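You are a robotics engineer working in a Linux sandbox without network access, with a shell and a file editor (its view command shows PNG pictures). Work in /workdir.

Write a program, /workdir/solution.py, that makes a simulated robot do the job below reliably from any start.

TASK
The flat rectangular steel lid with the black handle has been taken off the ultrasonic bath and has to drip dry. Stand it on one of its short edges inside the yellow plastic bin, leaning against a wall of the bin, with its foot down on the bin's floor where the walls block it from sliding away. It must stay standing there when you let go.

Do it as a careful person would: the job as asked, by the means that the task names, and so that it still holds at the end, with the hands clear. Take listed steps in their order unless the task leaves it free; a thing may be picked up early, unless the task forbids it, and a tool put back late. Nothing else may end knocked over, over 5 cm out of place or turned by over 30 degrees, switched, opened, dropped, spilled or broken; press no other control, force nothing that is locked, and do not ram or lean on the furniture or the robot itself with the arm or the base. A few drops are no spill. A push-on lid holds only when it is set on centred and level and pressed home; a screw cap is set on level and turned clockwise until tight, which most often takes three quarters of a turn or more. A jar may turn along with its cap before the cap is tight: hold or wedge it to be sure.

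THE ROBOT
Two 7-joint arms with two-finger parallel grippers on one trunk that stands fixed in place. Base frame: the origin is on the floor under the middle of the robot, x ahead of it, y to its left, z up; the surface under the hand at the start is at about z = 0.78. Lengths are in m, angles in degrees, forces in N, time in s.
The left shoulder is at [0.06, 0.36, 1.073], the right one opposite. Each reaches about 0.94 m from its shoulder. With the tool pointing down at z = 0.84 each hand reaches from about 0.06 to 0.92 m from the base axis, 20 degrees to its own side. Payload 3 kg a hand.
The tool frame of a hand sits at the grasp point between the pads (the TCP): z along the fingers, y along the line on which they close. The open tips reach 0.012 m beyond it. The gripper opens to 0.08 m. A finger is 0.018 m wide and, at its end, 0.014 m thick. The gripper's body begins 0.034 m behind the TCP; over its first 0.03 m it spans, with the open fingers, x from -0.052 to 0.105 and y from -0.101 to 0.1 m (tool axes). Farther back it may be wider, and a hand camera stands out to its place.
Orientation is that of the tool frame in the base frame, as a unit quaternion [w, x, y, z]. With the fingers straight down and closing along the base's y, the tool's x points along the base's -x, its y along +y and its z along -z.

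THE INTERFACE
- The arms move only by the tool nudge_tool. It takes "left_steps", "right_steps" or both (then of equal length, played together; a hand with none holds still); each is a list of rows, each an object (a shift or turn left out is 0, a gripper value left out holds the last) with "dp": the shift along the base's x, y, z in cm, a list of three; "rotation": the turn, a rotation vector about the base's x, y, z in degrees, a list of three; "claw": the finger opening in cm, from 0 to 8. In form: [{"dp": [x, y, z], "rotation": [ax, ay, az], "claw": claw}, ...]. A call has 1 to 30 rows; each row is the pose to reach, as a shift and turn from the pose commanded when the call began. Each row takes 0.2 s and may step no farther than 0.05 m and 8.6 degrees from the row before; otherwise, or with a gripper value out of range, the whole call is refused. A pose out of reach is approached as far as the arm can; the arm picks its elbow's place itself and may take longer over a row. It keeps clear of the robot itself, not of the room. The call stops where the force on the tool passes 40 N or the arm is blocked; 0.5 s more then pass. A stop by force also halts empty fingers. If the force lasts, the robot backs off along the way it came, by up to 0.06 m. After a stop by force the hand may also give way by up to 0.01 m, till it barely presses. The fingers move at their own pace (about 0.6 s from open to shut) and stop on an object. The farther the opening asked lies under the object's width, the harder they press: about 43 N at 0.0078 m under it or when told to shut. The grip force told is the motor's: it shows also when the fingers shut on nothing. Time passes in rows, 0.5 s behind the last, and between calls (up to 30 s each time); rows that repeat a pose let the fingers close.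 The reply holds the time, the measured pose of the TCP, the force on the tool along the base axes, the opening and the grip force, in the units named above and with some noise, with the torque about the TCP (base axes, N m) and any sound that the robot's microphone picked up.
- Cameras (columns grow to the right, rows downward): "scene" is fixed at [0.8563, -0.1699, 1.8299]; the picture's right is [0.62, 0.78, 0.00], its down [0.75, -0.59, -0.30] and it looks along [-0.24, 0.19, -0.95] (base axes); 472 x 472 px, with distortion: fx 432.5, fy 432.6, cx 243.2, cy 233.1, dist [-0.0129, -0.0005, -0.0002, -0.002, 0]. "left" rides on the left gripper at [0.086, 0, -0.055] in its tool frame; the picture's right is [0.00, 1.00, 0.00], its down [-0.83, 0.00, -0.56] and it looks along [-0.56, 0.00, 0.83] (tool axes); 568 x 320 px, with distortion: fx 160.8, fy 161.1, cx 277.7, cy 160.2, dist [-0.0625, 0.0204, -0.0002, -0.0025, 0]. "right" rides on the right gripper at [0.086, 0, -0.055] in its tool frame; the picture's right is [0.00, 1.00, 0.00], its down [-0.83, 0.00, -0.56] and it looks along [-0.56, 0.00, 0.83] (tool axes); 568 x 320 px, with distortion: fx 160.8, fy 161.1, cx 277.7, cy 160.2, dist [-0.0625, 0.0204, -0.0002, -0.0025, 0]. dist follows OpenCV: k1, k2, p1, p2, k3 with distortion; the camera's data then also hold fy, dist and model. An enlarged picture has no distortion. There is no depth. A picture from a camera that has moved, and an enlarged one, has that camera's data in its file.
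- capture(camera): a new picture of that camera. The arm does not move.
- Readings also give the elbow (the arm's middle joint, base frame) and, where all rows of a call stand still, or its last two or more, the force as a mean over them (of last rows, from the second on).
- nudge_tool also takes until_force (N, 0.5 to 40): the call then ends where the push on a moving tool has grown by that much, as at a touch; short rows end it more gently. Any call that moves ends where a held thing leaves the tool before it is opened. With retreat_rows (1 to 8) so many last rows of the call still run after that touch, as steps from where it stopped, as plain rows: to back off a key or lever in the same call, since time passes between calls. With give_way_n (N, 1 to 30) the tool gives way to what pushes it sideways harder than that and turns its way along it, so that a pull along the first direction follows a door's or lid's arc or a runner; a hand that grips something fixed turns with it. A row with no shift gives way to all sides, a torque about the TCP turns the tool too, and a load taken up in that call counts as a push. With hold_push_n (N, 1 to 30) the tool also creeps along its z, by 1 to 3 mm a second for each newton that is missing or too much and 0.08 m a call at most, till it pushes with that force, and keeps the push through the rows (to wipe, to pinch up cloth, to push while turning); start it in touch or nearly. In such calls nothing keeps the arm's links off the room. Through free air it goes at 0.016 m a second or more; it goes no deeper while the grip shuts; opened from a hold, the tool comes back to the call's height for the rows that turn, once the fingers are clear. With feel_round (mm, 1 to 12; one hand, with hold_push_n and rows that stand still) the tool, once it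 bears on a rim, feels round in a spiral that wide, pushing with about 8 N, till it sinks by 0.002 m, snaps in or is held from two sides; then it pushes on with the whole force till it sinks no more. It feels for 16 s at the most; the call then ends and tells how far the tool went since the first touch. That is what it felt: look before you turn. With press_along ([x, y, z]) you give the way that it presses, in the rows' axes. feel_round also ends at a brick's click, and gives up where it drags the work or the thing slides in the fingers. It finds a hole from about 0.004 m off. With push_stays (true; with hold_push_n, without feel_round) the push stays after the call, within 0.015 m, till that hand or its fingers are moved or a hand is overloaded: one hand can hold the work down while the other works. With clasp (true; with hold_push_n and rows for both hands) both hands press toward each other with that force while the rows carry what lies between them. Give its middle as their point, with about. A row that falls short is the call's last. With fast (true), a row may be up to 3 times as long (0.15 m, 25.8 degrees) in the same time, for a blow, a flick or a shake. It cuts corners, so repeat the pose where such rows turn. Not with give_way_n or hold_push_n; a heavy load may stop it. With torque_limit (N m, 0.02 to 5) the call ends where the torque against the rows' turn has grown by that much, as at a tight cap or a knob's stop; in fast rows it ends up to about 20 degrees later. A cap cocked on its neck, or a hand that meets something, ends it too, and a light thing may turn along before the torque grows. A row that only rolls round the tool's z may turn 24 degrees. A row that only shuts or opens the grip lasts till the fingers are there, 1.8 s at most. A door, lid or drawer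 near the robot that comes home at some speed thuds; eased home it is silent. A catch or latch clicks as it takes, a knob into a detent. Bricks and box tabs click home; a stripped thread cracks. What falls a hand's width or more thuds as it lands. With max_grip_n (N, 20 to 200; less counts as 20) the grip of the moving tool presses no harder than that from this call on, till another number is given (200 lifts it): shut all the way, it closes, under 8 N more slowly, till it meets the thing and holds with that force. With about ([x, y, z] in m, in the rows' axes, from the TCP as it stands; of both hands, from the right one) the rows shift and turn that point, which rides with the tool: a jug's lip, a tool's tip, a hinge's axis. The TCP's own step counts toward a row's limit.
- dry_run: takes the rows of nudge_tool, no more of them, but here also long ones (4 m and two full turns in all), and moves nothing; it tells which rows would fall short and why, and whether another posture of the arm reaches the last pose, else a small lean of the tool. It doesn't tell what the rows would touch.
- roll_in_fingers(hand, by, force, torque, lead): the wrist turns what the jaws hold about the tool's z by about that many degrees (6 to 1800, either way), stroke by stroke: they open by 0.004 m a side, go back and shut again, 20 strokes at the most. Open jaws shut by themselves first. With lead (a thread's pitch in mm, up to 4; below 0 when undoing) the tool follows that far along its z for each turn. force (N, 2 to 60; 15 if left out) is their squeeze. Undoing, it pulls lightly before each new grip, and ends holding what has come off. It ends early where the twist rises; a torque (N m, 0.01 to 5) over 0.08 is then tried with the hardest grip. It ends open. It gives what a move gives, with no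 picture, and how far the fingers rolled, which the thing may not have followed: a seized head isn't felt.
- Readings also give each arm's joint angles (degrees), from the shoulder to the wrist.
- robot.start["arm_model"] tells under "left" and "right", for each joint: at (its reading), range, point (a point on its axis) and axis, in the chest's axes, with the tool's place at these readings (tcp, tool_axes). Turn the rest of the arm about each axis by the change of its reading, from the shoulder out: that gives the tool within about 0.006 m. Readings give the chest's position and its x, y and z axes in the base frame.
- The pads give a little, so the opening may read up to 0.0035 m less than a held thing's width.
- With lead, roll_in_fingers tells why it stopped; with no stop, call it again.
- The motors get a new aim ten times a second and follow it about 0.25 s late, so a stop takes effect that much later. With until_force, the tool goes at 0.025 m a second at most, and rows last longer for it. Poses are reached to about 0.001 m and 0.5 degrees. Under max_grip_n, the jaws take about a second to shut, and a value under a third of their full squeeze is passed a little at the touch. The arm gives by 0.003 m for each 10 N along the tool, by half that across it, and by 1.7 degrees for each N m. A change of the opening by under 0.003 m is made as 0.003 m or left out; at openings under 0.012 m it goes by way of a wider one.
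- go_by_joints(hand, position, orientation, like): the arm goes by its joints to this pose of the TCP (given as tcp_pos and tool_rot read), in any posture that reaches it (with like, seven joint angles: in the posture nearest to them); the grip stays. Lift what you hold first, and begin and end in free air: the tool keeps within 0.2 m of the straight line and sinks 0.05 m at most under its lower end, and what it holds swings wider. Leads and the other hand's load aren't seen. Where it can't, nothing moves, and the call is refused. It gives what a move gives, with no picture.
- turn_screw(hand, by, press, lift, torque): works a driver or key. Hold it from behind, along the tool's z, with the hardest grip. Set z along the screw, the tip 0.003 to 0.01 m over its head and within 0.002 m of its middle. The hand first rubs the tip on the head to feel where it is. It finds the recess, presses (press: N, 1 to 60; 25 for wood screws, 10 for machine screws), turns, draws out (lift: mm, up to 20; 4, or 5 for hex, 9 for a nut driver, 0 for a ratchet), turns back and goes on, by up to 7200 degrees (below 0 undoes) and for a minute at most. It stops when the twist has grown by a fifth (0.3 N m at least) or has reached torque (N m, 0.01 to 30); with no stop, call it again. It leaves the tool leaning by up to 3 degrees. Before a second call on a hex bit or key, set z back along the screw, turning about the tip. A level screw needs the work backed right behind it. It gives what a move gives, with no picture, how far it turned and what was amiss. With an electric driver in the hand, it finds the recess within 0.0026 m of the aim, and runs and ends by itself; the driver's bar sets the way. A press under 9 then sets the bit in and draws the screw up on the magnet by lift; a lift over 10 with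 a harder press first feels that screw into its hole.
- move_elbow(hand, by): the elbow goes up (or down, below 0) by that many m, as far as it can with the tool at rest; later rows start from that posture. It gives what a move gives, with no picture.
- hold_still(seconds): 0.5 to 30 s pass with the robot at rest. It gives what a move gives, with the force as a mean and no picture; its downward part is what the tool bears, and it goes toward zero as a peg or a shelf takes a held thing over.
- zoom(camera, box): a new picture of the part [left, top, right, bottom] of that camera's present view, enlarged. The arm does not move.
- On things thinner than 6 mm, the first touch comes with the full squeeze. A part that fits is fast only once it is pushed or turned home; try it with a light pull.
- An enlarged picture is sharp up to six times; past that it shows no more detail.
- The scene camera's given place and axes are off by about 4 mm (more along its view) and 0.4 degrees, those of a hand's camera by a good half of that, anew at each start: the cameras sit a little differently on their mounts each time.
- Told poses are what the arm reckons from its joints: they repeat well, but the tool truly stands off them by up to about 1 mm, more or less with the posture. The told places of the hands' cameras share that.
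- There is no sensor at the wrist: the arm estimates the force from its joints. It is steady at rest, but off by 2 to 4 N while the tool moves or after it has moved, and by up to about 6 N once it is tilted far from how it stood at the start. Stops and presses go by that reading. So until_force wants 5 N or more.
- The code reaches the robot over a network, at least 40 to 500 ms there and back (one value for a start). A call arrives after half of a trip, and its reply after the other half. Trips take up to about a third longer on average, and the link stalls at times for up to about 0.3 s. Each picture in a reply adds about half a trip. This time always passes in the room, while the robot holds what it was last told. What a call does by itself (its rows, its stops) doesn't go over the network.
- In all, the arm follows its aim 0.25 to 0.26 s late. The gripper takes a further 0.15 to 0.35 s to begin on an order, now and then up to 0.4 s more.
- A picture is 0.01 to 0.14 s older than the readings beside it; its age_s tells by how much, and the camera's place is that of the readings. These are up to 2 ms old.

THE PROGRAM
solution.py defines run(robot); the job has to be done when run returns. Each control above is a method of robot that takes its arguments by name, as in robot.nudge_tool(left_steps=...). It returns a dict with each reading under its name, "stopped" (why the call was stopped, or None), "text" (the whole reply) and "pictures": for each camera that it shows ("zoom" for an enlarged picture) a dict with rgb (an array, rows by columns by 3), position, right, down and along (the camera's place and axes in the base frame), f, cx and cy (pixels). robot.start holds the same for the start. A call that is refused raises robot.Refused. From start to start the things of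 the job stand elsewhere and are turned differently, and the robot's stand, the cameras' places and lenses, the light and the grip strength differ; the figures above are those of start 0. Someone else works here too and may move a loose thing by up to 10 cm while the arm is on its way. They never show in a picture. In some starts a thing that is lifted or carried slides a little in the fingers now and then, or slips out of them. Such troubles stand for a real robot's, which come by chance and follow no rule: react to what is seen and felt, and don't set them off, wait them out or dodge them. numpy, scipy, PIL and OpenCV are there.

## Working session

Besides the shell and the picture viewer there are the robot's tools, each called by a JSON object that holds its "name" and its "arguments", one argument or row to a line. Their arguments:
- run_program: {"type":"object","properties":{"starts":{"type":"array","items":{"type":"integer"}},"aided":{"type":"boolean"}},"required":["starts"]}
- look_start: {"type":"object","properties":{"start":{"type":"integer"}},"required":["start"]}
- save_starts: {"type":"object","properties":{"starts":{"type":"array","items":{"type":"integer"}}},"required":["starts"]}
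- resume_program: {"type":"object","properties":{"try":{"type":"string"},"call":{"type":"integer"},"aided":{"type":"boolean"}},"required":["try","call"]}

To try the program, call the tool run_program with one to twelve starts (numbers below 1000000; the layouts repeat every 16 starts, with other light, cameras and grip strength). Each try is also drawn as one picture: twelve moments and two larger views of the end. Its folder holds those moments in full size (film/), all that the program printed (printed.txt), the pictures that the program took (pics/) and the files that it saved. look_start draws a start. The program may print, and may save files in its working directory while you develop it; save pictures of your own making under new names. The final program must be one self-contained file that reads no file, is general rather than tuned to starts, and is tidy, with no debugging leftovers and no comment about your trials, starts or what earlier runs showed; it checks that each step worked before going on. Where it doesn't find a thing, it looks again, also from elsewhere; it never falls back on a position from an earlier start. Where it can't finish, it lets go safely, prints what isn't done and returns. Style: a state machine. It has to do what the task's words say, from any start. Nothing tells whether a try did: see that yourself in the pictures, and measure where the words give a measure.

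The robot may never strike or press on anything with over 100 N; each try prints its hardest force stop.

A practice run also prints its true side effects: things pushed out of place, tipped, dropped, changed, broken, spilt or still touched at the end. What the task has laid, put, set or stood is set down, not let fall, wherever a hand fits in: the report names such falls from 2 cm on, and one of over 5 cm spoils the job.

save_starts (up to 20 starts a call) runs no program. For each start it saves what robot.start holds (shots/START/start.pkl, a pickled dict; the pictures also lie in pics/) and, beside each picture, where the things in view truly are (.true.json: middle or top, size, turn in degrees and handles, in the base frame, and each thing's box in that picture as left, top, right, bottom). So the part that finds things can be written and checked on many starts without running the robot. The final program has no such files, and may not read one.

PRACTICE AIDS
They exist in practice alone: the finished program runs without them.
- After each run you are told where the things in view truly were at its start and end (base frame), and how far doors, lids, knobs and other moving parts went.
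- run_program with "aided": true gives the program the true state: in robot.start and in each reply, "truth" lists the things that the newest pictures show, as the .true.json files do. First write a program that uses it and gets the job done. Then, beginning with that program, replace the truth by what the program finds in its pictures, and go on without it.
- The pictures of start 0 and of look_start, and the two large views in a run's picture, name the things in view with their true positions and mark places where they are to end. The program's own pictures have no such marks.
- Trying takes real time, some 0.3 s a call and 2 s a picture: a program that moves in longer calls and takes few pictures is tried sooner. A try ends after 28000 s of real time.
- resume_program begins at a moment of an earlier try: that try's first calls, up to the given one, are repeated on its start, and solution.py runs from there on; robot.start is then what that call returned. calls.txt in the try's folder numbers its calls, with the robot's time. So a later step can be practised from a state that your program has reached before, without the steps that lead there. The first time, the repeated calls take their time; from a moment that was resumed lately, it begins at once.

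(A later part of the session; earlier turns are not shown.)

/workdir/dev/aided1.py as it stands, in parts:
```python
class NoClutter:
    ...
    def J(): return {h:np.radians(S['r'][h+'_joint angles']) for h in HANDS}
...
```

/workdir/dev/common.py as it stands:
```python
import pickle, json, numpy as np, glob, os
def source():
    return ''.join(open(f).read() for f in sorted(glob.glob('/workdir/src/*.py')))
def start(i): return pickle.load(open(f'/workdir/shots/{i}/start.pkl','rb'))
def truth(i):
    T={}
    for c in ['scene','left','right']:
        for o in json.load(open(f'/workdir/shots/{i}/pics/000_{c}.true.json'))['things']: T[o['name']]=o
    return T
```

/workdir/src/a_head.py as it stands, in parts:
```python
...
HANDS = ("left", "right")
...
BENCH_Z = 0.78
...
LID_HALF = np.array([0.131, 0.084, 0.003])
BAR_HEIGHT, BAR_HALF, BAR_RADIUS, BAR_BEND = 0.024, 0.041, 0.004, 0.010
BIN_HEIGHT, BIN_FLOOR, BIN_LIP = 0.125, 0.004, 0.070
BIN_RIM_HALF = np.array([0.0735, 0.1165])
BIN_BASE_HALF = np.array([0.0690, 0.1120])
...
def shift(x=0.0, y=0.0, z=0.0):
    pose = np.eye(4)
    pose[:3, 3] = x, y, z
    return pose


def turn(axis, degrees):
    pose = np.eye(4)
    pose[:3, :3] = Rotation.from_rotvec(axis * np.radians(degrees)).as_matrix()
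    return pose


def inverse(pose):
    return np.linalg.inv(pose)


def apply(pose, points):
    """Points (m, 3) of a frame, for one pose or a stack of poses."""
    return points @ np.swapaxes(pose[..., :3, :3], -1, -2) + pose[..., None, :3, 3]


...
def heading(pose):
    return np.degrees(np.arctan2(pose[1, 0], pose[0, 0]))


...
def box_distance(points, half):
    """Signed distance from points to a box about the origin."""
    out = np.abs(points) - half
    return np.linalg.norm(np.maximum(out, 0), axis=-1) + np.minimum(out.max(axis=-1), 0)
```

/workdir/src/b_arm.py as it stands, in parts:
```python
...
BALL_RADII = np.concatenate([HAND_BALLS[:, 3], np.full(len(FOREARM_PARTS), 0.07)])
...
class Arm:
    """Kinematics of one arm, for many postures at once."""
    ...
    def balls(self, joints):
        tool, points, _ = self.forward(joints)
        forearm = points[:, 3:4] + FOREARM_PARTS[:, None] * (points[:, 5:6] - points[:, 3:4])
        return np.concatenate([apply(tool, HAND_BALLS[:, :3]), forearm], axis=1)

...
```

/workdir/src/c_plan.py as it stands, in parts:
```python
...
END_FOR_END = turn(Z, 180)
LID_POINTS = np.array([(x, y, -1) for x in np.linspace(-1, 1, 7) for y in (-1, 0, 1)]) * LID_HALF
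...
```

```bash
cd /workdir; cat > src/d_view.py <<'EOF'

# ---------------------------------------------------------------- pictures

def unit(vectors):
    return vectors / np.maximum(np.linalg.norm(vectors, axis=-1, keepdims=True), 1e-9)


def dot(first, second):
    return np.sum(first * second, axis=-1)


class View:
    """A picture with its camera, and the balls (x, y, z, radius) of the arms that may hide things in it."""

    def __init__(self, picture, balls, correction=0.0):
        self.position = np.array(picture["position"], float) + correction
        self.axes = np.array([picture["right"], picture["down"], picture["along"]], float)
        self.focal = np.array([picture["f"], picture.get("fy", picture["f"])], float)
        self.centre = np.array([picture["cx"], picture["cy"]], float)
        self.dist = np.array(picture.get("dist", np.zeros(5)), float)
        self.size = np.array(picture["rgb"].shape[1::-1])
        self.balls = balls[np.linalg.norm(balls[:, :3] - self.position, axis=1) > balls[:, 3] + 0.012]
        rgb = cv2.GaussianBlur(np.asarray(picture["rgb"], np.float32), (0, 0), 0.9)
        self.light = np.log(rgb.mean(axis=2) + 12)
        self.yellow = (np.minimum(rgb[..., 0], 1.15 * rgb[..., 1]) - rgb[..., 2]) / (rgb.max(axis=2) + 20)

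    def project(self, points):
        local = (points - self.position) @ self.axes.T
        x, y = np.moveaxis(np.clip(local[..., :2] / np.maximum(local[..., 2:], 1e-3), -4, 4), -1, 0)
        k1, k2, p1, p2, k3 = self.dist
        r2 = x * x + y * y
        gain = 1 + r2 * (k1 + r2 * (k2 + r2 * k3))
        return self.centre + self.focal * np.stack([x * gain + 2 * p1 * x * y + p2 * (r2 + 2 * x * x),
                                                    y * gain + p1 * (r2 + 2 * y * y) + 2 * p2 * x * y], axis=-1)

    def rays(self, pixels):
        flat = (np.reshape(pixels, (-1, 1, 2)) - self.centre) / self.focal
        flat = cv2.undistortPoints(flat, np.eye(3), self.dist).reshape(-1, 2)
        return unit(np.column_stack([flat, np.ones(len(flat))]) @ self.axes)

    def at_height(self, rays, height):
        return self.position + rays * ((height - self.position[2]) / np.minimum(rays[..., 2], -1e-3))[..., None]

    def sample(self, image, pixels):
        return ndimage.map_coordinates(image, [pixels[..., 1], pixels[..., 0]], order=1, mode="nearest")

    def frames(self, points):
        pixels = self.project(points)
        return ((points - self.position) @ self.axes[2] > 0.02) & np.all((pixels > 3) & (pixels < self.size - 4), axis=-1)

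    def sees(self, points):
        """Which points lie in the picture and not behind an arm."""
        rays = points - self.position
        length = np.linalg.norm(rays, axis=-1, keepdims=True)
        centres = self.balls[:, :3] - self.position
        along = (rays / length) @ centres.T
        hidden = (along > 0) & (along < length) & (dot(centres, centres) - along ** 2 < self.balls[:, 3] ** 2)
        return self.frames(points) & ~hidden.any(axis=-1)

    def crossing(self, points, frame, axis, level):
        """Where the lines of sight to the points pass a plane of the frame, and whether they do."""
        back = inverse(frame)
        ends, eye = apply(back, points), apply(back, self.position[None])[0]
        part = (level - eye[axis]) / (ends[..., axis] - eye[axis] + 1e-12)
        return eye + part[..., None] * (ends - eye), (part > 0) & (part < 1)

    def behind_lid(self, points, lid):
        spot, passes = self.crossing(points, lid, 2, 0.0)
        return passes & np.all(np.abs(spot[..., :2]) < LID_HALF[:2] + 0.006, axis=-1)

    def behind_bin(self, points, bin_pose):
        hidden = np.zeros(points.shape[:-1], bool)
        for axis, sign in product((0, 1), (1, -1)):
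            spot, passes = self.crossing(points, bin_pose, axis, sign * BIN_RIM_HALF[axis])
            top = BIN_LIP if (axis, sign) == (1, -1) else BIN_HEIGHT
            hidden |= passes & (np.abs(spot[..., 1 - axis]) < BIN_RIM_HALF[1 - axis]) & (spot[..., 2] < top + 0.003)
        return hidden

    def box(self, points):
        """The part of the picture round these points, or None if there is too little of it."""
        pixels = self.project(points)
        low = np.clip(pixels.min(axis=0), 0, self.size).astype(int)
        high = np.clip(pixels.max(axis=0), 0, self.size).astype(int)
        return [*map(int, low), *map(int, high)] if (high - low).min() > 24 else None


class Bench:
    """The bench from above: where its front edge runs, and how far it is to the nearest other thing."""

    CELL = 0.004
    LOW, HIGH = np.array([0.40, -0.70]), np.array([1.20, 0.70])

    def __init__(self, view, bin_pose, lid):
        x, y = np.meshgrid(*map(np.arange, self.LOW, self.HIGH, [self.CELL] * 2), indexing="ij")
        points = np.stack([x, y, np.full(x.shape, BENCH_Z)], axis=-1)
        seen = view.sees(points) & ~view.behind_lid(points, shift(z=0.001) @ lid)
        seen &= ~view.behind_bin(points, bin_pose)
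        seen &= box_distance(apply(inverse(bin_pose), points)[..., :2], BIN_RIM_HALF) > 0
        seen = ndimage.binary_erosion(seen, iterations=4)
        light = view.sample(view.light, view.project(points))
        step = np.abs(ndimage.gaussian_filter(light, (0.8, 3), order=(1, 0)))
        line = (np.minimum(step, 0.02) * seen).sum(axis=1) / (seen.sum(axis=1) + 30)
        front = x[:, 0] < min(bin_pose[0, 3], lid[0, 3]) - 0.02
        self.edge = x[np.argmax(ndimage.uniform_filter1d(line, 3) * front), 0]
        things = (ndimage.gaussian_gradient_magnitude(light, 1) > 0.09) & seen & (x > self.edge + 0.02)
        things = ndimage.binary_opening(ndimage.binary_closing(things, iterations=3))
        self.distances = ndimage.distance_transform_edt(~things) * self.CELL if things.any() else np.ones(x.shape)

    def distance(self, points):
        cells = np.clip(np.rint((points[..., :2] - self.LOW) / self.CELL).astype(int), 0,
                        np.array(self.distances.shape) - 1)
        return self.distances[cells[..., 0], cells[..., 1]]

EOF
cat > src/e_fit.py <<'EOF'

# ---------------------------------------------------------------- finding the bin and the lid

# Points along the edges of a thing as one camera sees them; out points across the edge, off the thing.
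Edges = namedtuple("Edges", "kind points along out")
# match: for each kind of edge, the share of its points in sight that lie on an edge of the picture
Fit = namedtuple("Fit", "pose match")

# How far a fit may move a pose: along its x, y, z in m and about them in radians.
ON_BENCH = np.array([0.03, 0.03, 1e-5, 1e-5, 1e-5, 0.3])
ANYWHERE = np.array([0.02, 0.02, 0.02, 0.2, 0.2, 0.2])


def along_line(first, last, count):
    parts = (np.arange(count)[:, None] + 1) / (count + 1)
    return first + parts * (last - first), np.tile(unit(last - first), (count, 1))


def bin_edge_table():
    """The bin's edges: points, directions, and the normals of the two faces that meet there."""
    rows = []
    for axis, sign in product((0, 1), (1, -1)):
        normal, sideways = sign * np.eye(3)[axis], np.eye(3)[1 - axis]
        rim, base = np.append(BIN_RIM_HALF, 0), np.append(BIN_BASE_HALF, 0)
        top = BIN_LIP if (axis, sign) == (1, -1) else BIN_HEIGHT
        wall = unit(normal - Z * (rim - base)[axis] / BIN_HEIGHT)
        count = 14 if axis == 0 else 9
        for half, height, face in ((base + (rim - base) * top / BIN_HEIGHT, top, Z), (base, 0, -Z)):
            points, along = along_line(half * (normal - sideways) + height * Z,
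                                       half * (normal + sideways) + height * Z, count)
            rows += [(p, a, wall, face) for p, a in zip(points, along)]
        if axis == 0:
            for end in (Y, -Y):
                points, along = along_line((base - 0.002) * (normal + end), (rim - 0.002) * (normal + end) + BIN_HEIGHT * Z, 6)
                rows += [(p, a, wall, end) for p, a in zip(points, along)]
    return [np.array(column) for column in zip(*rows)]


def handle_curve():
    """Points and directions along the middle of the handle."""
    bar = along_line(np.array([-BAR_HALF + 0.004, 0, BAR_HEIGHT]), np.array([BAR_HALF - 0.004, 0, BAR_HEIGHT]), 11)
    points, along = list(bar[0]), list(bar[1])
    for end in (1, -1):
        for angle in np.radians([30, 60, 90]):
            spoke = np.array([end * np.sin(angle), 0, np.cos(angle)])
            points.append(np.array([end * (BAR_HALF - BAR_BEND), 0, BAR_HEIGHT - BAR_BEND]) + BAR_BEND * spoke)
            along.append(np.cross(spoke, Y))
        points.append(np.array([end * BAR_HALF, 0, 0.009]))
        along.append(Z)
    return np.array(points), np.array(along)


BIN_EDGES = bin_edge_table()
HANDLE_POINTS, HANDLE_ALONG = handle_curve()


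def rotate(pose, vectors):
    return vectors @ np.swapaxes(pose[..., :3, :3], -1, -2)


def bin_outline(view, poses):
    """For one pose or many: edge points, directions, ways out, and which lie on the outline."""
    points = apply(poses, BIN_EDGES[0])
    along, first, second = (rotate(poses, vectors) for vectors in BIN_EDGES[1:])
    sight = view.position - points
    out = unit(np.cross(along, sight))
    out *= np.sign(dot(out, first + second))[..., None]
    return points, along, out, dot(first, sight) * dot(second, sight) < 0


def bin_edges(view, pose, lid):
    points, along, out, keep = bin_outline(view, pose)
    keep &= view.sees(points)
    if lid is not None:
        keep &= ~view.behind_lid(points, lid)
    return [Edges("bin", points[keep], along[keep], out[keep])]


def lid_edges(view, pose, bin_pose):
    eye = apply(inverse(pose), view.position[None])[0]
    sides = []
    for axis, sign in product((0, 1), (1, -1)):
        normal, sideways = sign * np.eye(3)[axis], np.eye(3)[1 - axis]
        level = 0 if eye @ normal > LID_HALF[axis] else np.sign(eye[2]) * Z
        sides.append(along_line(LID_HALF * (normal - sideways + level), LID_HALF * (normal + sideways + level), 9 + 4 * axis))
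    points, along = (np.concatenate(part) for part in zip(*sides))
    found = [Edges("plate", points, along, unit(np.cross(along, eye - points)))]
    if eye[2] > -0.01:
        out = np.cross(HANDLE_ALONG, unit(eye - HANDLE_POINTS))
        keep = np.linalg.norm(out, axis=1) > 0.5
        out = np.concatenate([unit(out[keep]), -unit(out[keep])])
        found.append(Edges("handle", np.tile(HANDLE_POINTS[keep], (2, 1)) + BAR_RADIUS * out,
                           np.tile(HANDLE_ALONG[keep], (2, 1)), out))
    edges = []
    for kind, points, along, out in found:
        points = apply(pose, points)
        keep = view.sees(points)
        if bin_pose is not None:
            keep &= ~view.behind_bin(points, bin_pose)
        edges.append(Edges(kind, points[keep], rotate(pose, along)[keep], rotate(pose, out)[keep]))
    return edges


def edge_marks(view, edges, reach):
    """Search the picture across each edge point: offsets in m and strengths of the likeliest edges."""
    pixels = view.project(edges.points)
    across = (view.project(edges.points + 1e-4 * edges.out) - pixels) / 1e-4
    lengthwise = (view.project(edges.points + 1e-4 * edges.along) - pixels) / 1e-4
    offsets = np.linspace(-reach, reach, 2 * int(reach / 0.0005) + 1)
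    spread = np.linspace(-1, 1, 7) * (0.002 if edges.kind == "handle" else 0.007)
    spots = (pixels[:, None, None] + offsets[:, None, None] * across[:, None, None]
             + spread[:, None] * lengthwise[:, None, None])
    profile = view.sample(view.yellow if edges.kind == "bin" else view.light, spots).mean(axis=2)
    metres_a_pixel = 1 / np.median(np.linalg.norm(across, axis=1))
    width = max(metres_a_pixel / 0.0005, 1.0)
    rise = ndimage.gaussian_filter1d(profile, 0.6 * width, axis=1, order=1, mode="nearest") * width
    rise = {"bin": -rise / 0.04, "handle": rise / 0.07, "plate": np.abs(rise) / 0.015}[edges.kind]
    peaks = np.where((rise == ndimage.maximum_filter1d(rise, 5, axis=1)) & (rise > 0), rise, 0)
    peaks[:, [0, -1]] = 0
    best = np.argsort(-peaks, axis=1)[:, :4]
    peaks = np.take_along_axis(peaks, best, axis=1)
    return offsets[best], peaks ** 2 / (1 + peaks ** 2) * np.sqrt(peaks / (peaks[:, :1] + 1e-9))


def moved(pose, change):
    step = shift(*change[:3])
    step[:3, :3] = Rotation.from_rotvec(change[3:]).as_matrix()
    return pose @ step


def fit_edges(views, edges_of, pose, freedom, reaches=(0.016, 0.008, 0.005)):
    """Move a pose till the thing's edges lie on edges of the pictures."""
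    total, match = np.zeros(6), {}
    for reach in reaches:
        found = [(edges, *edge_marks(view, edges, reach))
                 for view in views for edges in edges_of(view, pose) if len(edges.points) > 2]
        if not found:
            return Fit(pose, {})
        kinds = np.concatenate([[edges.kind] * len(edges.points) for edges, _, _ in found])
        offsets, strengths = (np.concatenate([item[i] for item in found]) for i in (1, 2))
        points = apply(inverse(pose), np.concatenate([edges.points for edges, _, _ in found]))
        out = np.concatenate([edges.out for edges, _, _ in found]) @ pose[:3, :3]
        slopes = np.hstack([out, np.cross(points, out)])
        change = np.zeros(6)
        for blur in np.geomspace(reach / 2, max(reach / 6, 0.0012), 8):
            weights = strengths * np.exp(-0.5 * ((offsets - (slopes @ change)[:, None]) / blur) ** 2)
            weights /= (weights.sum(axis=1, keepdims=True) + 0.15) * 0.003 ** 2
            change = np.linalg.solve(slopes.T @ (weights.sum(axis=1)[:, None] * slopes) + np.diag(freedom ** -2.0),
                                     slopes.T @ dot(weights, offsets) - total / freedom ** 2)
        pose, total = moved(pose, change), total + change
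        hits = (strengths * (np.abs(offsets - (slopes @ change)[:, None]) < 0.003)).max(axis=1)
        match = {kind: hits[kinds == kind].sum() / ((kinds == kind).sum() + 4) for kind in set(kinds)}
    return Fit(pose, match)


def bin_score(fit):
    return fit.match.get("bin", 0.0)


def lid_score(fit):
    return np.sqrt(fit.match.get("handle", 0.0) * fit.match.get("plate", 0.0))


def fit_bin(views, pose, lid=None):
    return fit_edges(views, lambda view, pose: bin_edges(view, pose, lid), pose, ON_BENCH)


def fit_lid(views, pose, freedom, bin_pose=None):
    return fit_edges(views, lambda view, pose: lid_edges(view, pose, bin_pose), pose, freedom)


def within_reach(points):
    return (np.abs(points[..., 0] - 0.80) < 0.32) & (np.abs(points[..., 1]) < 0.62)


def search_bin(view):
    """The best fit of the bin to the large yellow patches of a picture, or None."""
    labels, count = ndimage.label(ndimage.binary_opening(view.yellow > 0.28, iterations=2))
    sizes = ndimage.sum_labels(np.ones(labels.shape), labels, np.arange(1, count + 1))
    fits = []
    for label in np.argsort(-sizes)[:3] + 1:
        middle = view.at_height(view.rays(np.argwhere(labels == label).mean(axis=0)[::-1]), BENCH_Z + 0.07)[0]
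        area = sizes[label - 1] * np.sum((middle - view.position) ** 2) / view.focal.prod()
        if area < 0.006 or not within_reach(middle):
            continue
        steps = np.arange(-0.048, 0.049, 0.012)
        places = np.array([shift(middle[0] + x, middle[1] + y, BENCH_Z) for x, y in product(steps, steps)])
        poses = (places[:, None] @ np.array([turn(Z, yaw) for yaw in range(0, 360, 6)])).reshape(-1, 4, 4)
        points, _, out, outline = bin_outline(view, poses)
        inner, outer = (view.sample(view.yellow, view.project(points + way * 0.008 * out)) > 0.28 for way in (-1, 1))
        score = (outline & inner & ~outer).sum(axis=1) / outline.sum(axis=1)
        for pose in poses[np.argsort(-score)[:4]]:
            fits += [fit_bin([view], pose), fit_bin([view], pose @ END_FOR_END)]
    return max(fits, key=bin_score, default=None)


def dark_bars(view):
    """Rays to the two ends of each dark streak that could be the handle."""
    depth = (view.position[2] - BENCH_Z) / max(-view.axes[2, 2], 0.5)
    size = int(0.014 * view.focal[0] / depth) * 2 + 5
    hollow = cv2.morphologyEx(view.light, cv2.MORPH_BLACKHAT, cv2.getStructuringElement(cv2.MORPH_ELLIPSE, (size, size)))
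    bars = []
    for level in (0.3, 0.55):
        labels, _ = ndimage.label(hollow > level, np.ones((3, 3)))
        for label, part in enumerate(ndimage.find_objects(labels), 1):
            pixels = (np.argwhere(labels[part] == label) + [part[0].start, part[1].start])[:, ::-1].astype(float)
            if len(pixels) < 20:
                continue
            middle = pixels.mean(axis=0)
            axis = np.linalg.eigh(np.cov(pixels.T))[1][:, 1]
            extent = (pixels - middle) @ axis
            rays = view.rays(middle + np.outer([extent.min(), extent.max()], axis))
            ends = view.at_height(rays, BENCH_Z + 0.05)
            if 0.04 < np.linalg.norm(ends[1] - ends[0]) < 0.14 and within_reach(ends).all() and view.sees(ends).any():
                bars.append(rays)
    return bars


def lids_under_bar(view, rays, heights, pitches, rolls):
    """Poses of the lid that would show its handle's bar along these rays."""
    heights, pitches, rolls = (part.ravel()[:, None] for part in np.meshgrid(heights, np.radians(pitches), np.radians(rolls)))
    middle = view.at_height(unit(rays.sum(axis=0))[None], heights[:, 0])
    normal = unit(np.cross(*rays))
    level = unit(np.cross(normal, Z))
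    x = np.cos(pitches) * level + np.sin(pitches) * np.cross(level, normal)
    y = unit(np.cross(Z, x))
    y = np.cos(rolls) * y + np.sin(rolls) * np.cross(x, y)
    poses = np.tile(np.eye(4), (len(x), 1, 1))
    poses[:, :3] = np.stack([x, y, np.cross(x, y), middle - (BAR_HEIGHT - 0.002) * np.cross(x, y)], axis=-1)
    return poses


def lid_likeness(views, poses):
    """A quick score for many poses: a dark handle on a lighter ground, and edges round the plate."""
    score, count = np.zeros(len(poses)), np.full(len(poses), 0.3)
    handle = apply(poses, HANDLE_POINTS)
    rim = apply(poses, LID_RIM)
    for view in views:
        out = unit(np.cross(rotate(poses, HANDLE_ALONG), view.position - handle))
        light = [view.sample(view.light, view.project(handle + way * out)) for way in (0, 0.011, -0.011)]
        dark = np.clip(np.minimum(light[1], light[2]) - light[0], 0, 0.6).mean(axis=1) / 0.6
        steep = ndimage.maximum_filter(ndimage.gaussian_gradient_magnitude(view.light, 1), 3)
        edged = np.minimum(view.sample(steep, view.project(rim)) / 0.03, 1).mean(axis=1)
        seen = view.sees(handle[:, 5]) & (dot(poses[:, :3, 2], view.position - poses[:, :3, 3]) > 0)
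        score += seen * (dark + 0.7 * edged)
        count += seen
    return score / count


LID_RIM = np.array([(x, y, 0) for x, y in product(np.linspace(-1, 1, 9), np.linspace(-1, 1, 7))
                    if max(abs(x), abs(y)) == 1]) * LID_HALF


def search_flat_lid(view, bin_pose):
    """The best fit of the lid lying on the bench, or None."""
    height = BENCH_Z + LID_HALF[2] + BAR_HEIGHT - 0.002
    poses = [lids_under_bar(view, rays, [height], [0], [0])[0] for rays in dark_bars(view)]
    best = np.argsort(-lid_likeness([view], np.array(poses)))[:6] if poses else []
    return max((fit_lid([view], poses[i], ON_BENCH, bin_pose) for i in best), key=lid_score, default=None)


def search_tilted_lid(views, bin_pose):
    """The best fit of the lid lying anyhow with its handle in sight, or None."""
    guesses = []
    for view in views:
        for rays in dark_bars(view):
            poses = lids_under_bar(view, rays, np.arange(0.80, 0.97, 0.01), np.arange(-60, 61, 10), np.arange(-60, 61, 12))
            lowest = apply(poses, LID_POINTS)[..., 2].min(axis=1)
            poses = poses[(lowest > BENCH_Z - 0.012) & (lowest < BENCH_Z + BIN_HEIGHT + 0.012)]
            scores = lid_likeness(views, poses)
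            guesses += [(scores[i], poses[i]) for i in np.argsort(-scores)[:6]]
    guesses.sort(key=lambda guess: -guess[0])
    return max((fit_lid(views, pose, ANYWHERE, bin_pose) for _, pose in guesses[:18]), key=lid_score, default=None)

EOF
cat > dev/t_vis.py <<'EOF'
import sys,time; sys.path.insert(0,'/workdir/dev')
from common import *
exec(source())
from PIL import Image
np.set_printoptions(precision=1,suppress=True)
def balls_of(arms,J):
    return np.concatenate([np.column_stack([arms[h].balls(np.radians(J[h])[None])[0],BALL_RADII]) for h in HANDS])
def err(P,T,mod=180): return np.round([*(1000*(P[:2,3]-T['centre'][:2])),(heading(P)-T['yaw']+mod/2)%mod-mod/2],1)
if __name__=='__main__':
  tiles=[]
  for i in map(int,sys.argv[1:]):
    s=start(i); T=truth(i); arms={h:Arm(s,h) for h in HANDS}
    B=balls_of(arms,{h:s[h+'_joint angles'] for h in HANDS})
    out=[i]
    for cam in ('scene','right','left'):
        v=View(s['pictures'][cam],B); t=time.time()
        b=search_bin(v); l=search_flat_lid(v,b and b.pose)
        out+=['|',cam[0]]+(['B',err(b.pose,T['parts bin'],360),f'{bin_score(b):.2f}'] if b else ['noB'])+(['L',err(l.pose,T['bath lid']),f"{l.match.get('handle',0):.2f}/{l.match.get('plate',0):.2f}"] if l else ['noL'])
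        if cam=='scene':
            be=Bench(v,b.pose,l.pose); out+=[f'edge {be.edge:.3f}']
            x,y=np.meshgrid(*map(np.arange,be.LOW,be.HIGH,[be.CELL]*2),indexing='ij'); uv=v.project(np.stack([x,y,x*0+.78],-1)).astype(np.float32)
            im=cv2.remap(s['pictures']['scene']['rgb'],uv[...,0],uv[...,1],cv2.INTER_LINEAR); im[be.distances==0,0]=255; im[int(round((be.edge-.4)/.004)),::3]=(0,255,0); tiles.append(im)
    print(*out,flush=True)
  while len(tiles)%3: tiles.append(tiles[0]*0)
  Image.fromarray(np.vstack([np.hstack(tiles[k:k+3]) for k in range(0,len(tiles),3)])).save('/workdir/pics/z.png')
EOF
time python3 dev/t_vis.py $(seq 0 15)
```

```text
0 | s B [ 7.9 -2.7  0.4] 0.86 L [ 6.1 -5.4  0.3] 0.79/0.80 edge 0.632 | r B [-5.  -1.9 -1. ] 0.84 L [-0.3  2.8  0.9] 0.66/0.71 | l B [-3.7 -1.   0.4] 0.86 L [-9.  -2.3  0.3] 0.69/0.65
1 | s B [ 3.1  0.8 -0.2] 0.88 L [ 2.  -1.5  0. ] 0.77/0.65 edge 0.628 | r B [-8.7 -1.1 -0.9] 0.81 L [-10.9  -5.1  -0.3] 0.67/0.67 | l B [-9.1  0.7 -0.7] 0.52 L [-8.  -6.  -0.5] 0.51/0.69
2 | s B [1.1 4.5 0.2] 0.83 L [ 1.1  1.7 -1. ] 0.85/0.82 edge 0.624 | r B [-0.8 -4.2 -3.7] 0.80 L [ 180.7 -450.6  -86.6] 0.46/0.72 | l B [ 2.4 -2.6  0.4] 0.81 L [ 4.6 -2.6 -1. ] 0.78/0.77
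3 | s B [-1.7  8.9 -0.4] 0.80 L [-0.   6.5  0.9] 0.85/0.78 edge 0.624 | r B [-2.1 -1.5  1.8] 0.81 L [0.  4.6 1. ] 0.74/0.71 | l B [-0.8  0.6 -0. ] 0.84 L [-2.2 -0.3  0.4] 0.72/0.71
4 | s B [2.6 4.2 0.4] 0.75 L [1.4 0.8 0.5] 0.81/0.79 edge 0.624 | r B [-5.5  0.7 -3.2] 0.78 L [  27.4 -612.7    8.6] 0.42/0.51 | l B [-6.5 -4.5  0.7] 0.69 L [-7.4 -2.   0.5] 0.69/0.83
5 | s B [  0.2  10.  179.4] 0.73 L [-4.7 10.7  0.4] 0.84/0.82 edge 0.620 | r B [-5.8 -5.7  0. ] 0.78 L [-6.1 -0.8 -0.6] 0.68/0.86 | l B [-3.6 -4.2 -0.4] 0.72 L [-5.5 -3.1 -0.1] 0.79/0.79
6 | s B [ 7.1  1.7 -0.5] 0.78 L [1.1 1.4 0. ] 0.84/0.89 edge 0.576 | r B [-2.1 -0.7  0.8] 0.81 L [ 0.8 -4.5  0.6] 0.60/0.60 | l B [ 0.1  1.9 -1.3] 0.82 L [-5.6  1.7 -0.3] 0.64/0.85
7 | s B [11.5  1.9  0.4] 0.87 L [11.3  2.1  1. ] 0.82/0.83 edge 0.632 | r B [-2.3 -4.1 -2.5] 0.81 L [ 253.8 -265.1   74.1] 0.52/0.73 | l B [-1.3  1.   0.1] 0.79 L [-5.9  1.6 -0.5] 0.72/0.64
8 | s B [ 3.5 -1.3 -0.5] 0.86 L [0.9 3.2 0.2] 0.71/0.69 edge 0.628 | r B [-8.7 -3.   0.4] 0.85 L [ 278.  -373.1  -30.9] 0.57/0.67 | l B [-1.7 -7.3  0.1] 0.74 L [-5.2 -6.6 -0. ] 0.65/0.78
9 | s B [-1.6 -5.1  0.3] 0.83 L [ 0.1 -9.  -0.3] 0.85/0.71 edge 0.572 | r B [-1.8 -4.  -0.4] 0.81 L [ 285.4 -180.2   85.1] 0.71/0.66 | l B [-0.1  3.5  0.8] 0.73 L [-3.5  3.4  0. ] 0.66/0.81
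10 | s B [ 3.8 -5.6 -0.7] 0.81 L [ 2.7 -4.2 -1.4] 0.84/0.81 edge 0.676 | r B [-0.2 -3.4  1.2] 0.83 L [ -75.9 -758.4   52.8] 0.60/0.51 | l B [-3.5 -0.1 -1.1] 0.82 L [-3.4 -3.5 -0.2] 0.64/0.80
11 | s B [4.5 1.5 0.1] 0.84 L [ 7.4  1.7 -0.5] 0.79/0.73 edge 0.680 | r B [-1.8 -3.8 -0. ] 0.79 L [-2.4  0.2 -0.2] 0.68/0.73 | l noB L [-11.4  -2.1   1. ] 0.72/0.70
12 | s B [4.7 2.4 1.1] 0.67 L [5.1 3.  0.6] 0.76/0.70 edge 0.628 | r B [-0.4 -0.7 -1.1] 0.85 L [-1.4 -4.5  1.3] 0.65/0.61 | l B [-3.4 -0.9  0.1] 0.82 L [-6.5 -0.2 -0.3] 0.67/0.79
13 | s B [-0.1  4.9  0.4] 0.88 L [-0.6  1.1  0.4] 0.86/0.77 edge 0.672 | r B [-1.9  0.4 -2.7] 0.82 L [-3.2 -0.1  1.5] 0.67/0.58 | l B [-4.2  0.9 -0.1] 0.81 L [-6.7 -0.5  0.4] 0.60/0.80
14 | s B [ 4.5 -3.  -1.3] 0.86 L [ 8.8 -2.8 -0.3] 0.80/0.84 edge 0.628 | r B [-2.  -4.1  0.6] 0.81 L [-0.6 -3.6 -1. ] 0.80/0.57 | l B [-4.5 -1.   0.3] 0.80 L [-8.2 -5.1 -0.2] 0.68/0.74
15 | s B [  9.5  -5.1 179.8] 0.86 L [-1.4 -9.3  0. ] 0.79/0.79 edge 0.672 | r B [-5.3 -9.7 -3.5] 0.80 L [ 340.8 -357.9   52.7] 0.50/0.74 | l B [ -8.9 -44.5  91.9] 0.50 L [-10.6  -1.3   0.3] 0.61/0.62
real	0m29.300s
user	0m27.727s
sys	0m1.523s
```

View /workdir/pics/z.png

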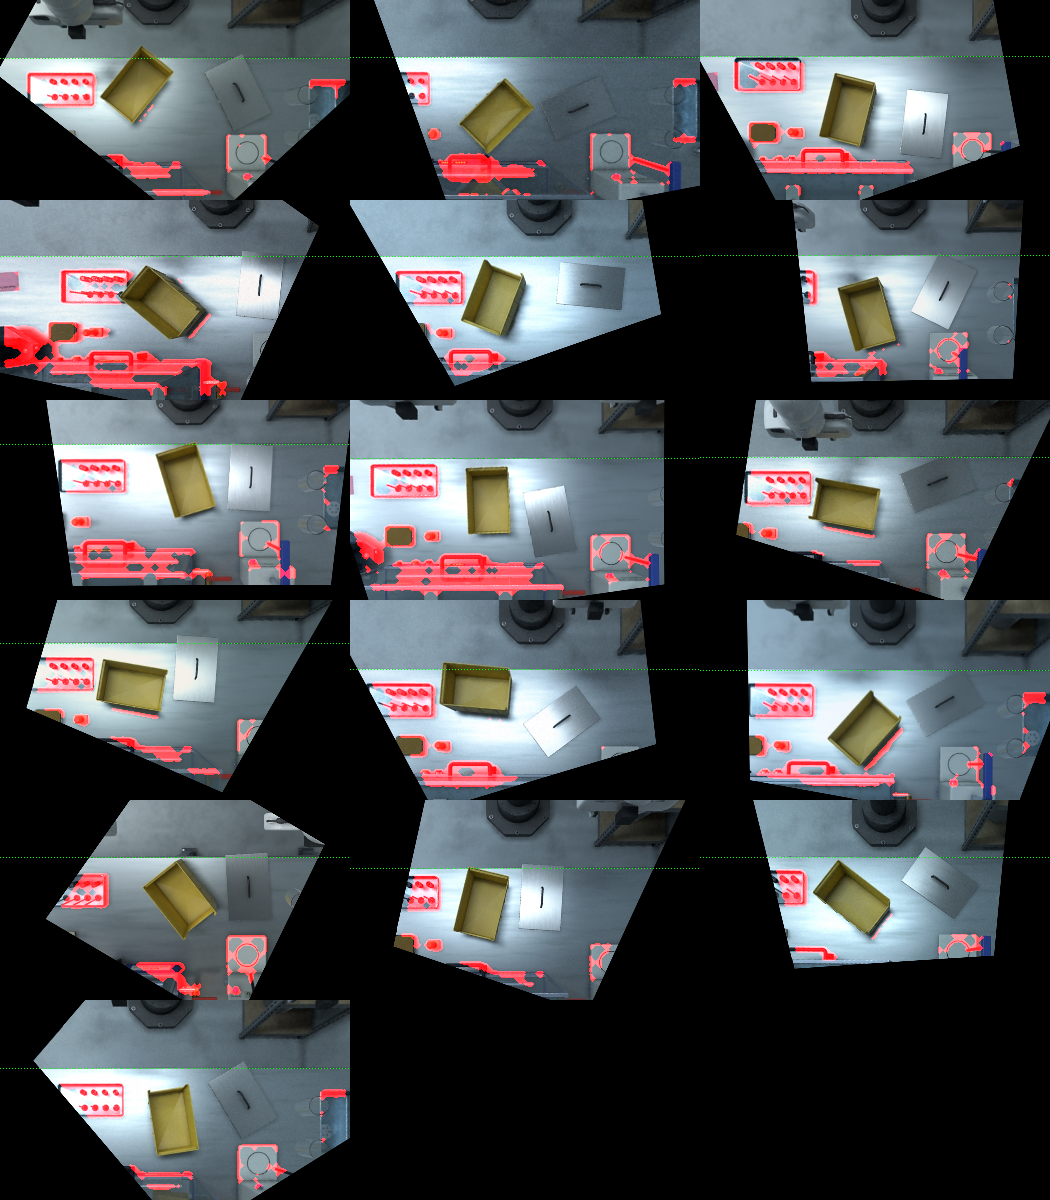

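```bash
cd /workdir && ls -la . src dev runs && wc -l src/*.py dev/*.py && cat src/a_head.py src/b_arm.py
```

```text
.:
total 56
drwxr-xr-x  8 agent agent  4096 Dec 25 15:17 .
drwxr-xr-x 22 root  root   4096 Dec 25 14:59 ..
drwxr-xr-x  2 agent agent  4096 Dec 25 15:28 dev
drwxr-xr-x  2 agent agent  4096 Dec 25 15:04 pics
drwxr-xr-x 18 agent agent  4096 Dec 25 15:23 runs
drwxr-xr-x 18 agent agent  4096 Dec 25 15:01 shots
-rw-r--r--  1 agent agent 24042 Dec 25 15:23 solution.py
drwxr-xr-x  2 agent agent  4096 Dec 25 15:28 src
drwxr-xr-x  3 agent agent  4096 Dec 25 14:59 start0

dev:
total 44
drwxr-xr-x 2 agent agent 4096 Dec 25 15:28 .
drwxr-xr-x 8 agent agent 4096 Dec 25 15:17 ..
-rw-r--r-- 1 agent agent 4723 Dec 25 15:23 aided1.py
-rw-r--r-- 1 agent agent 3069 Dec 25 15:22 aided2.py
-rw-r--r-- 1 agent agent  397 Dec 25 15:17 common.py
-rw-r--r-- 1 agent agent 2089 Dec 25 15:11 exp_base.py
-rw-r--r-- 1 agent agent  739 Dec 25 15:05 lib.py
-rw-r--r-- 1 agent agent  447 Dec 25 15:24 slip.py
-rw-r--r-- 1 agent agent  994 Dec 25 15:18 t_plan.py
-rw-r--r-- 1 agent agent 1599 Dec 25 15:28 t_vis.py

runs:
total 72
drwxr-xr-x 18 agent agent 4096 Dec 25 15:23 .
drwxr-xr-x  8 agent agent 4096 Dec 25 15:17 ..
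drwxr-xr-x  4 agent agent 4096 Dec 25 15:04 002_start4
drwxr-xr-x  4 agent agent 4096 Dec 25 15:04 003_start4
drwxr-xr-x  4 agent agent 4096 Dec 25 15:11 004_start9
drwxr-xr-x  4 agent agent 4096 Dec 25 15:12 005_start9
drwxr-xr-x  4 agent agent 4096 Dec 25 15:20 006_start11
drwxr-xr-x  4 agent agent 4096 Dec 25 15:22 007_start11
drwxr-xr-x  4 agent agent 4096 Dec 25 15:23 008_start11
drwxr-xr-x  4 agent agent 4096 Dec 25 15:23 009_start11
drwxr-xr-x  4 agent agent 4096 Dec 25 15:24 010_start16
drwxr-xr-x  4 agent agent 4096 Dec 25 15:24 010_start17
drwxr-xr-x  4 agent agent 4096 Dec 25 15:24 010_start18
drwxr-xr-x  4 agent agent 4096 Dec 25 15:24 010_start19
drwxr-xr-x  4 agent agent 4096 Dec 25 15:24 010_start20
drwxr-xr-x  4 agent agent 4096 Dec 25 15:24 010_start21
drwxr-xr-x  4 agent agent 4096 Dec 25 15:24 010_start22
drwxr-xr-x  4 agent agent 4096 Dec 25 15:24 010_start23

src:
total 56
drwxr-xr-x 2 agent agent  4096 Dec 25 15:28 .
drwxr-xr-x 8 agent agent  4096 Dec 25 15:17 ..
-rw-r--r-- 1 agent agent  3082 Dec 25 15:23 a_head.py
-rw-r--r-- 1 agent agent  4985 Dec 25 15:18 b_arm.py
-rw-r--r-- 1 agent agent 11252 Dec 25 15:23 c_plan.py
-rw-r--r-- 1 agent agent  6001 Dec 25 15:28 d_view.py
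-rw-r--r-- 1 agent agent 13979 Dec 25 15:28 e_fit.py
   91 src/a_head.py
   91 src/b_arm.py
  204 src/c_plan.py
  113 src/d_view.py
  274 src/e_fit.py
   81 dev/aided1.py
   53 dev/aided2.py
    9 dev/common.py
   39 dev/exp_base.py
   15 dev/lib.py
   10 dev/slip.py
   17 dev/t_plan.py
   25 dev/t_vis.py
 1022 total
"""Stand the bath lid on a short edge in the yellow bin.

The lid is wider than the bin, so its foot goes along one long wall and its back rests on the
opposite one.  One hand lifts it by the handle and hands it to the other, which pinches its top
edge and so stays outside the bin while it sets the lid down.

Frames.  Lid: origin in the middle of the plate, x along its length toward the end that will be
on top, z toward the handle.  Bin: origin under its middle, x across it, y toward its back wall.
"""
from collections import namedtuple
from itertools import product

import cv2
import numpy as np
from scipy import ndimage
from scipy.spatial.transform import Rotation

HANDS = ("left", "right")
OTHER = {"left": "right", "right": "left"}

BENCH_Z = 0.78
LOW_THINGS_Z = 0.91            # the bin and the loose things on the bench stay under this height

LID_HALF = np.array([0.131, 0.084, 0.003])
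BAR_HEIGHT, BAR_HALF, BAR_RADIUS, BAR_BEND = 0.024, 0.041, 0.004, 0.010

BIN_HEIGHT, BIN_FLOOR, BIN_LIP = 0.125, 0.004, 0.070
BIN_RIM_HALF = np.array([0.0735, 0.1165])
BIN_BASE_HALF = np.array([0.0690, 0.1120])
BIN_INSIDE = 0.071             # from the middle to the inner face of a long wall

X, Y, Z = np.eye(3)


# ---------------------------------------------------------------- poses

def shift(x=0.0, y=0.0, z=0.0):
    pose = np.eye(4)
    pose[:3, 3] = x, y, z
    return pose


def turn(axis, degrees):
    pose = np.eye(4)
    pose[:3, :3] = Rotation.from_rotvec(axis * np.radians(degrees)).as_matrix()
    return pose


def inverse(pose):
    return np.linalg.inv(pose)


def apply(pose, points):
    """Points (m, 3) of a frame, for one pose or a stack of poses."""
    return points @ np.swapaxes(pose[..., :3, :3], -1, -2) + pose[..., None, :3, 3]


def turn_between(first, second):
    """Rotation vectors, in base axes, that take the first orientations to the second."""
    change = second[..., :3, :3] @ np.swapaxes(first[..., :3, :3], -1, -2)
    return Rotation.from_matrix(change.reshape(-1, 3, 3)).as_rotvec().reshape(change.shape[:-1])


def apart(first, second):
    """Distance in m and angle in degrees between poses."""
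    return (np.linalg.norm(second[..., :3, 3] - first[..., :3, 3], axis=-1),
            np.degrees(np.linalg.norm(turn_between(first, second), axis=-1)))


def blend(first, second, part):
    """The poses that lie this part of the way along straight moves."""
    first, second = np.broadcast_arrays(first, second)
    step = Rotation.from_rotvec(part * turn_between(first, second).reshape(-1, 3)).as_matrix()
    pose = first + part * (second - first)
    pose[..., :3, :3] = step.reshape(pose.shape[:-2] + (3, 3)) @ first[..., :3, :3]
    return pose


def heading(pose):
    return np.degrees(np.arctan2(pose[1, 0], pose[0, 0]))


def slope(lid):
    return np.degrees(np.arcsin(np.clip(lid[2, 0], -1, 1)))


def box_distance(points, half):
    """Signed distance from points to a box about the origin."""
    out = np.abs(points) - half
    return np.linalg.norm(np.maximum(out, 0), axis=-1) + np.minimum(out.max(axis=-1), 0)


# ---------------------------------------------------------------- arms

# Balls (x, y, z, radius) in the tool frame that cover the gripper's body, its camera and the wrist.
HAND_BALLS = np.array(
    [(0, y, -0.064, 0.032) for y in (-0.075, -0.038, 0, 0.038, 0.075)]
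    + [(0.086, 0, -0.062, 0.026), (0.05, 0, -0.09, 0.025), (-0.028, 0, -0.07, 0.026),
       (0, 0, -0.125, 0.05), (0, 0, -0.175, 0.055), (0, 0, -0.235, 0.055)])
FOREARM_PARTS = np.linspace(0, 1, 5)
BALL_RADII = np.concatenate([HAND_BALLS[:, 3], np.full(len(FOREARM_PARTS), 0.07)])

Track = namedtuple("Track", "joints cost balls")


class Arm:
    """Kinematics of one arm, for many postures at once."""

    def __init__(self, start, hand):
        model = start["arm_model"][hand]
        axes, origin = np.array(start["chest axes"]), np.array(start["chest position"])
        self.at = np.radians(model["at"])
        self.low, self.high = np.radians(model["range"]).T
        self.points = np.array(model["point"]) @ axes + origin
        self.axes = np.array(model["axis"]) @ axes
        self.axes /= np.linalg.norm(self.axes, axis=1, keepdims=True)
        self.crosses = np.cross(np.eye(3), self.axes[:, None])
        self.tool = shift(*(np.array(model["tcp"]) @ axes + origin))
        self.tool[:3, :3] = Rotation.from_matrix((np.array(model["tool_axes"]) @ axes).T).as_matrix()
        self.shoulder = self.points[0]
        self.last_joint = apply(inverse(self.tool), self.points[6:])[0]
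        self.wrist_offset = np.linalg.norm(self.points[6] - self.points[5])
        self.span = (np.linalg.norm(self.points[3] - self.points[1])
                     + np.linalg.norm(self.points[5] - self.points[3]))

    def forward(self, joints):
        """Tool poses, and a point and the axis of each joint."""
        pose = np.tile(np.eye(4), (len(joints), 1, 1))
        link = pose.copy()
        points, axes = [], []
        for point, axis, cross, angle in zip(self.points, self.axes, self.crosses, (joints - self.at).T):
            points.append(pose[:, :3, :3] @ point + pose[:, :3, 3])
            axes.append(pose[:, :3, :3] @ axis)
            angle = angle[:, None, None]
            link[:, :3, :3] = np.eye(3) + np.sin(angle) * cross + (1 - np.cos(angle)) * (cross @ cross)
            link[:, :3, 3] = point - link[:, :3, :3] @ point
            pose = pose @ link
        return pose @ self.tool, np.stack(points, 1), np.stack(axes, 1)

    def balls(self, joints):
        tool, points, _ = self.forward(joints)
        forearm = points[:, 3:4] + FOREARM_PARTS[:, None] * (points[:, 5:6] - points[:, 3:4])
        return np.concatenate([apply(tool, HAND_BALLS[:, :3]), forearm], axis=1)

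    def may_reach(self, tools):
        """A quick test: could the wrist lie near enough to the shoulder?"""
        joint = apply(tools, self.last_joint[None])[:, 0] - self.shoulder
        along = np.abs(np.sum(joint * tools[:, :3, 2], axis=1))
        across = np.sqrt(np.sum(joint ** 2, axis=1) - along ** 2) - self.wrist_offset
        return np.hypot(along, across) < self.span

    def step(self, joints, goal):
        """One damped step toward the goals; the spare freedom keeps the joints off their ends."""
        tool, points, axes = self.forward(joints)
        error = np.hstack([goal[:, :3, 3] - tool[:, :3, 3], 0.3 * turn_between(tool, goal)])
        columns = np.concatenate([np.cross(axes, tool[:, None, :3, 3] - points), 0.3 * axes], axis=2)
        jacobian = np.swapaxes(columns, 1, 2)
        relief = 0.25 * (np.maximum(self.low + 0.45 - joints, 0) - np.maximum(joints - self.high + 0.45, 0))
        error -= (jacobian @ relief[..., None])[..., 0]
        weights = np.linalg.solve(jacobian @ columns + 2e-4 * np.eye(6), error[..., None])
        change = (columns @ weights)[..., 0] + relief
        change /= np.maximum(np.abs(change).max(axis=1, keepdims=True) / 0.35, 1)
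        return np.clip(joints + change, self.low, self.high)

    def follow(self, joints, goal, parts=6):
        """Follow straight tool moves.  The cost grows near the ends of the joints and of the reach."""
        joints = np.broadcast_to(joints, (len(goal), 7))
        first = self.forward(joints)[0]
        cost, balls = np.zeros(len(goal)), []
        for part in np.arange(1, parts + 1) / parts:
            aim = blend(first, goal, part)
            for _ in range(4):
                joints = self.step(joints, aim)
            tool, points, _ = self.forward(joints)
            distance, angle = apart(tool, aim)
            room = np.degrees(np.minimum(joints - self.low, self.high - joints).min(axis=1))
            slack = self.span - np.linalg.norm(points[:, 5] - self.shoulder, axis=1)
            strain = np.maximum(1 - room / 20, 0) ** 2 + np.maximum(1 - slack / 0.03, 0) ** 2
            cost = np.maximum(cost, np.where((distance > 0.003) | (angle > 1.5), np.inf, 3 * strain))
            balls.append(self.balls(joints))
        return Track(joints, cost, np.stack(balls, 1))
```

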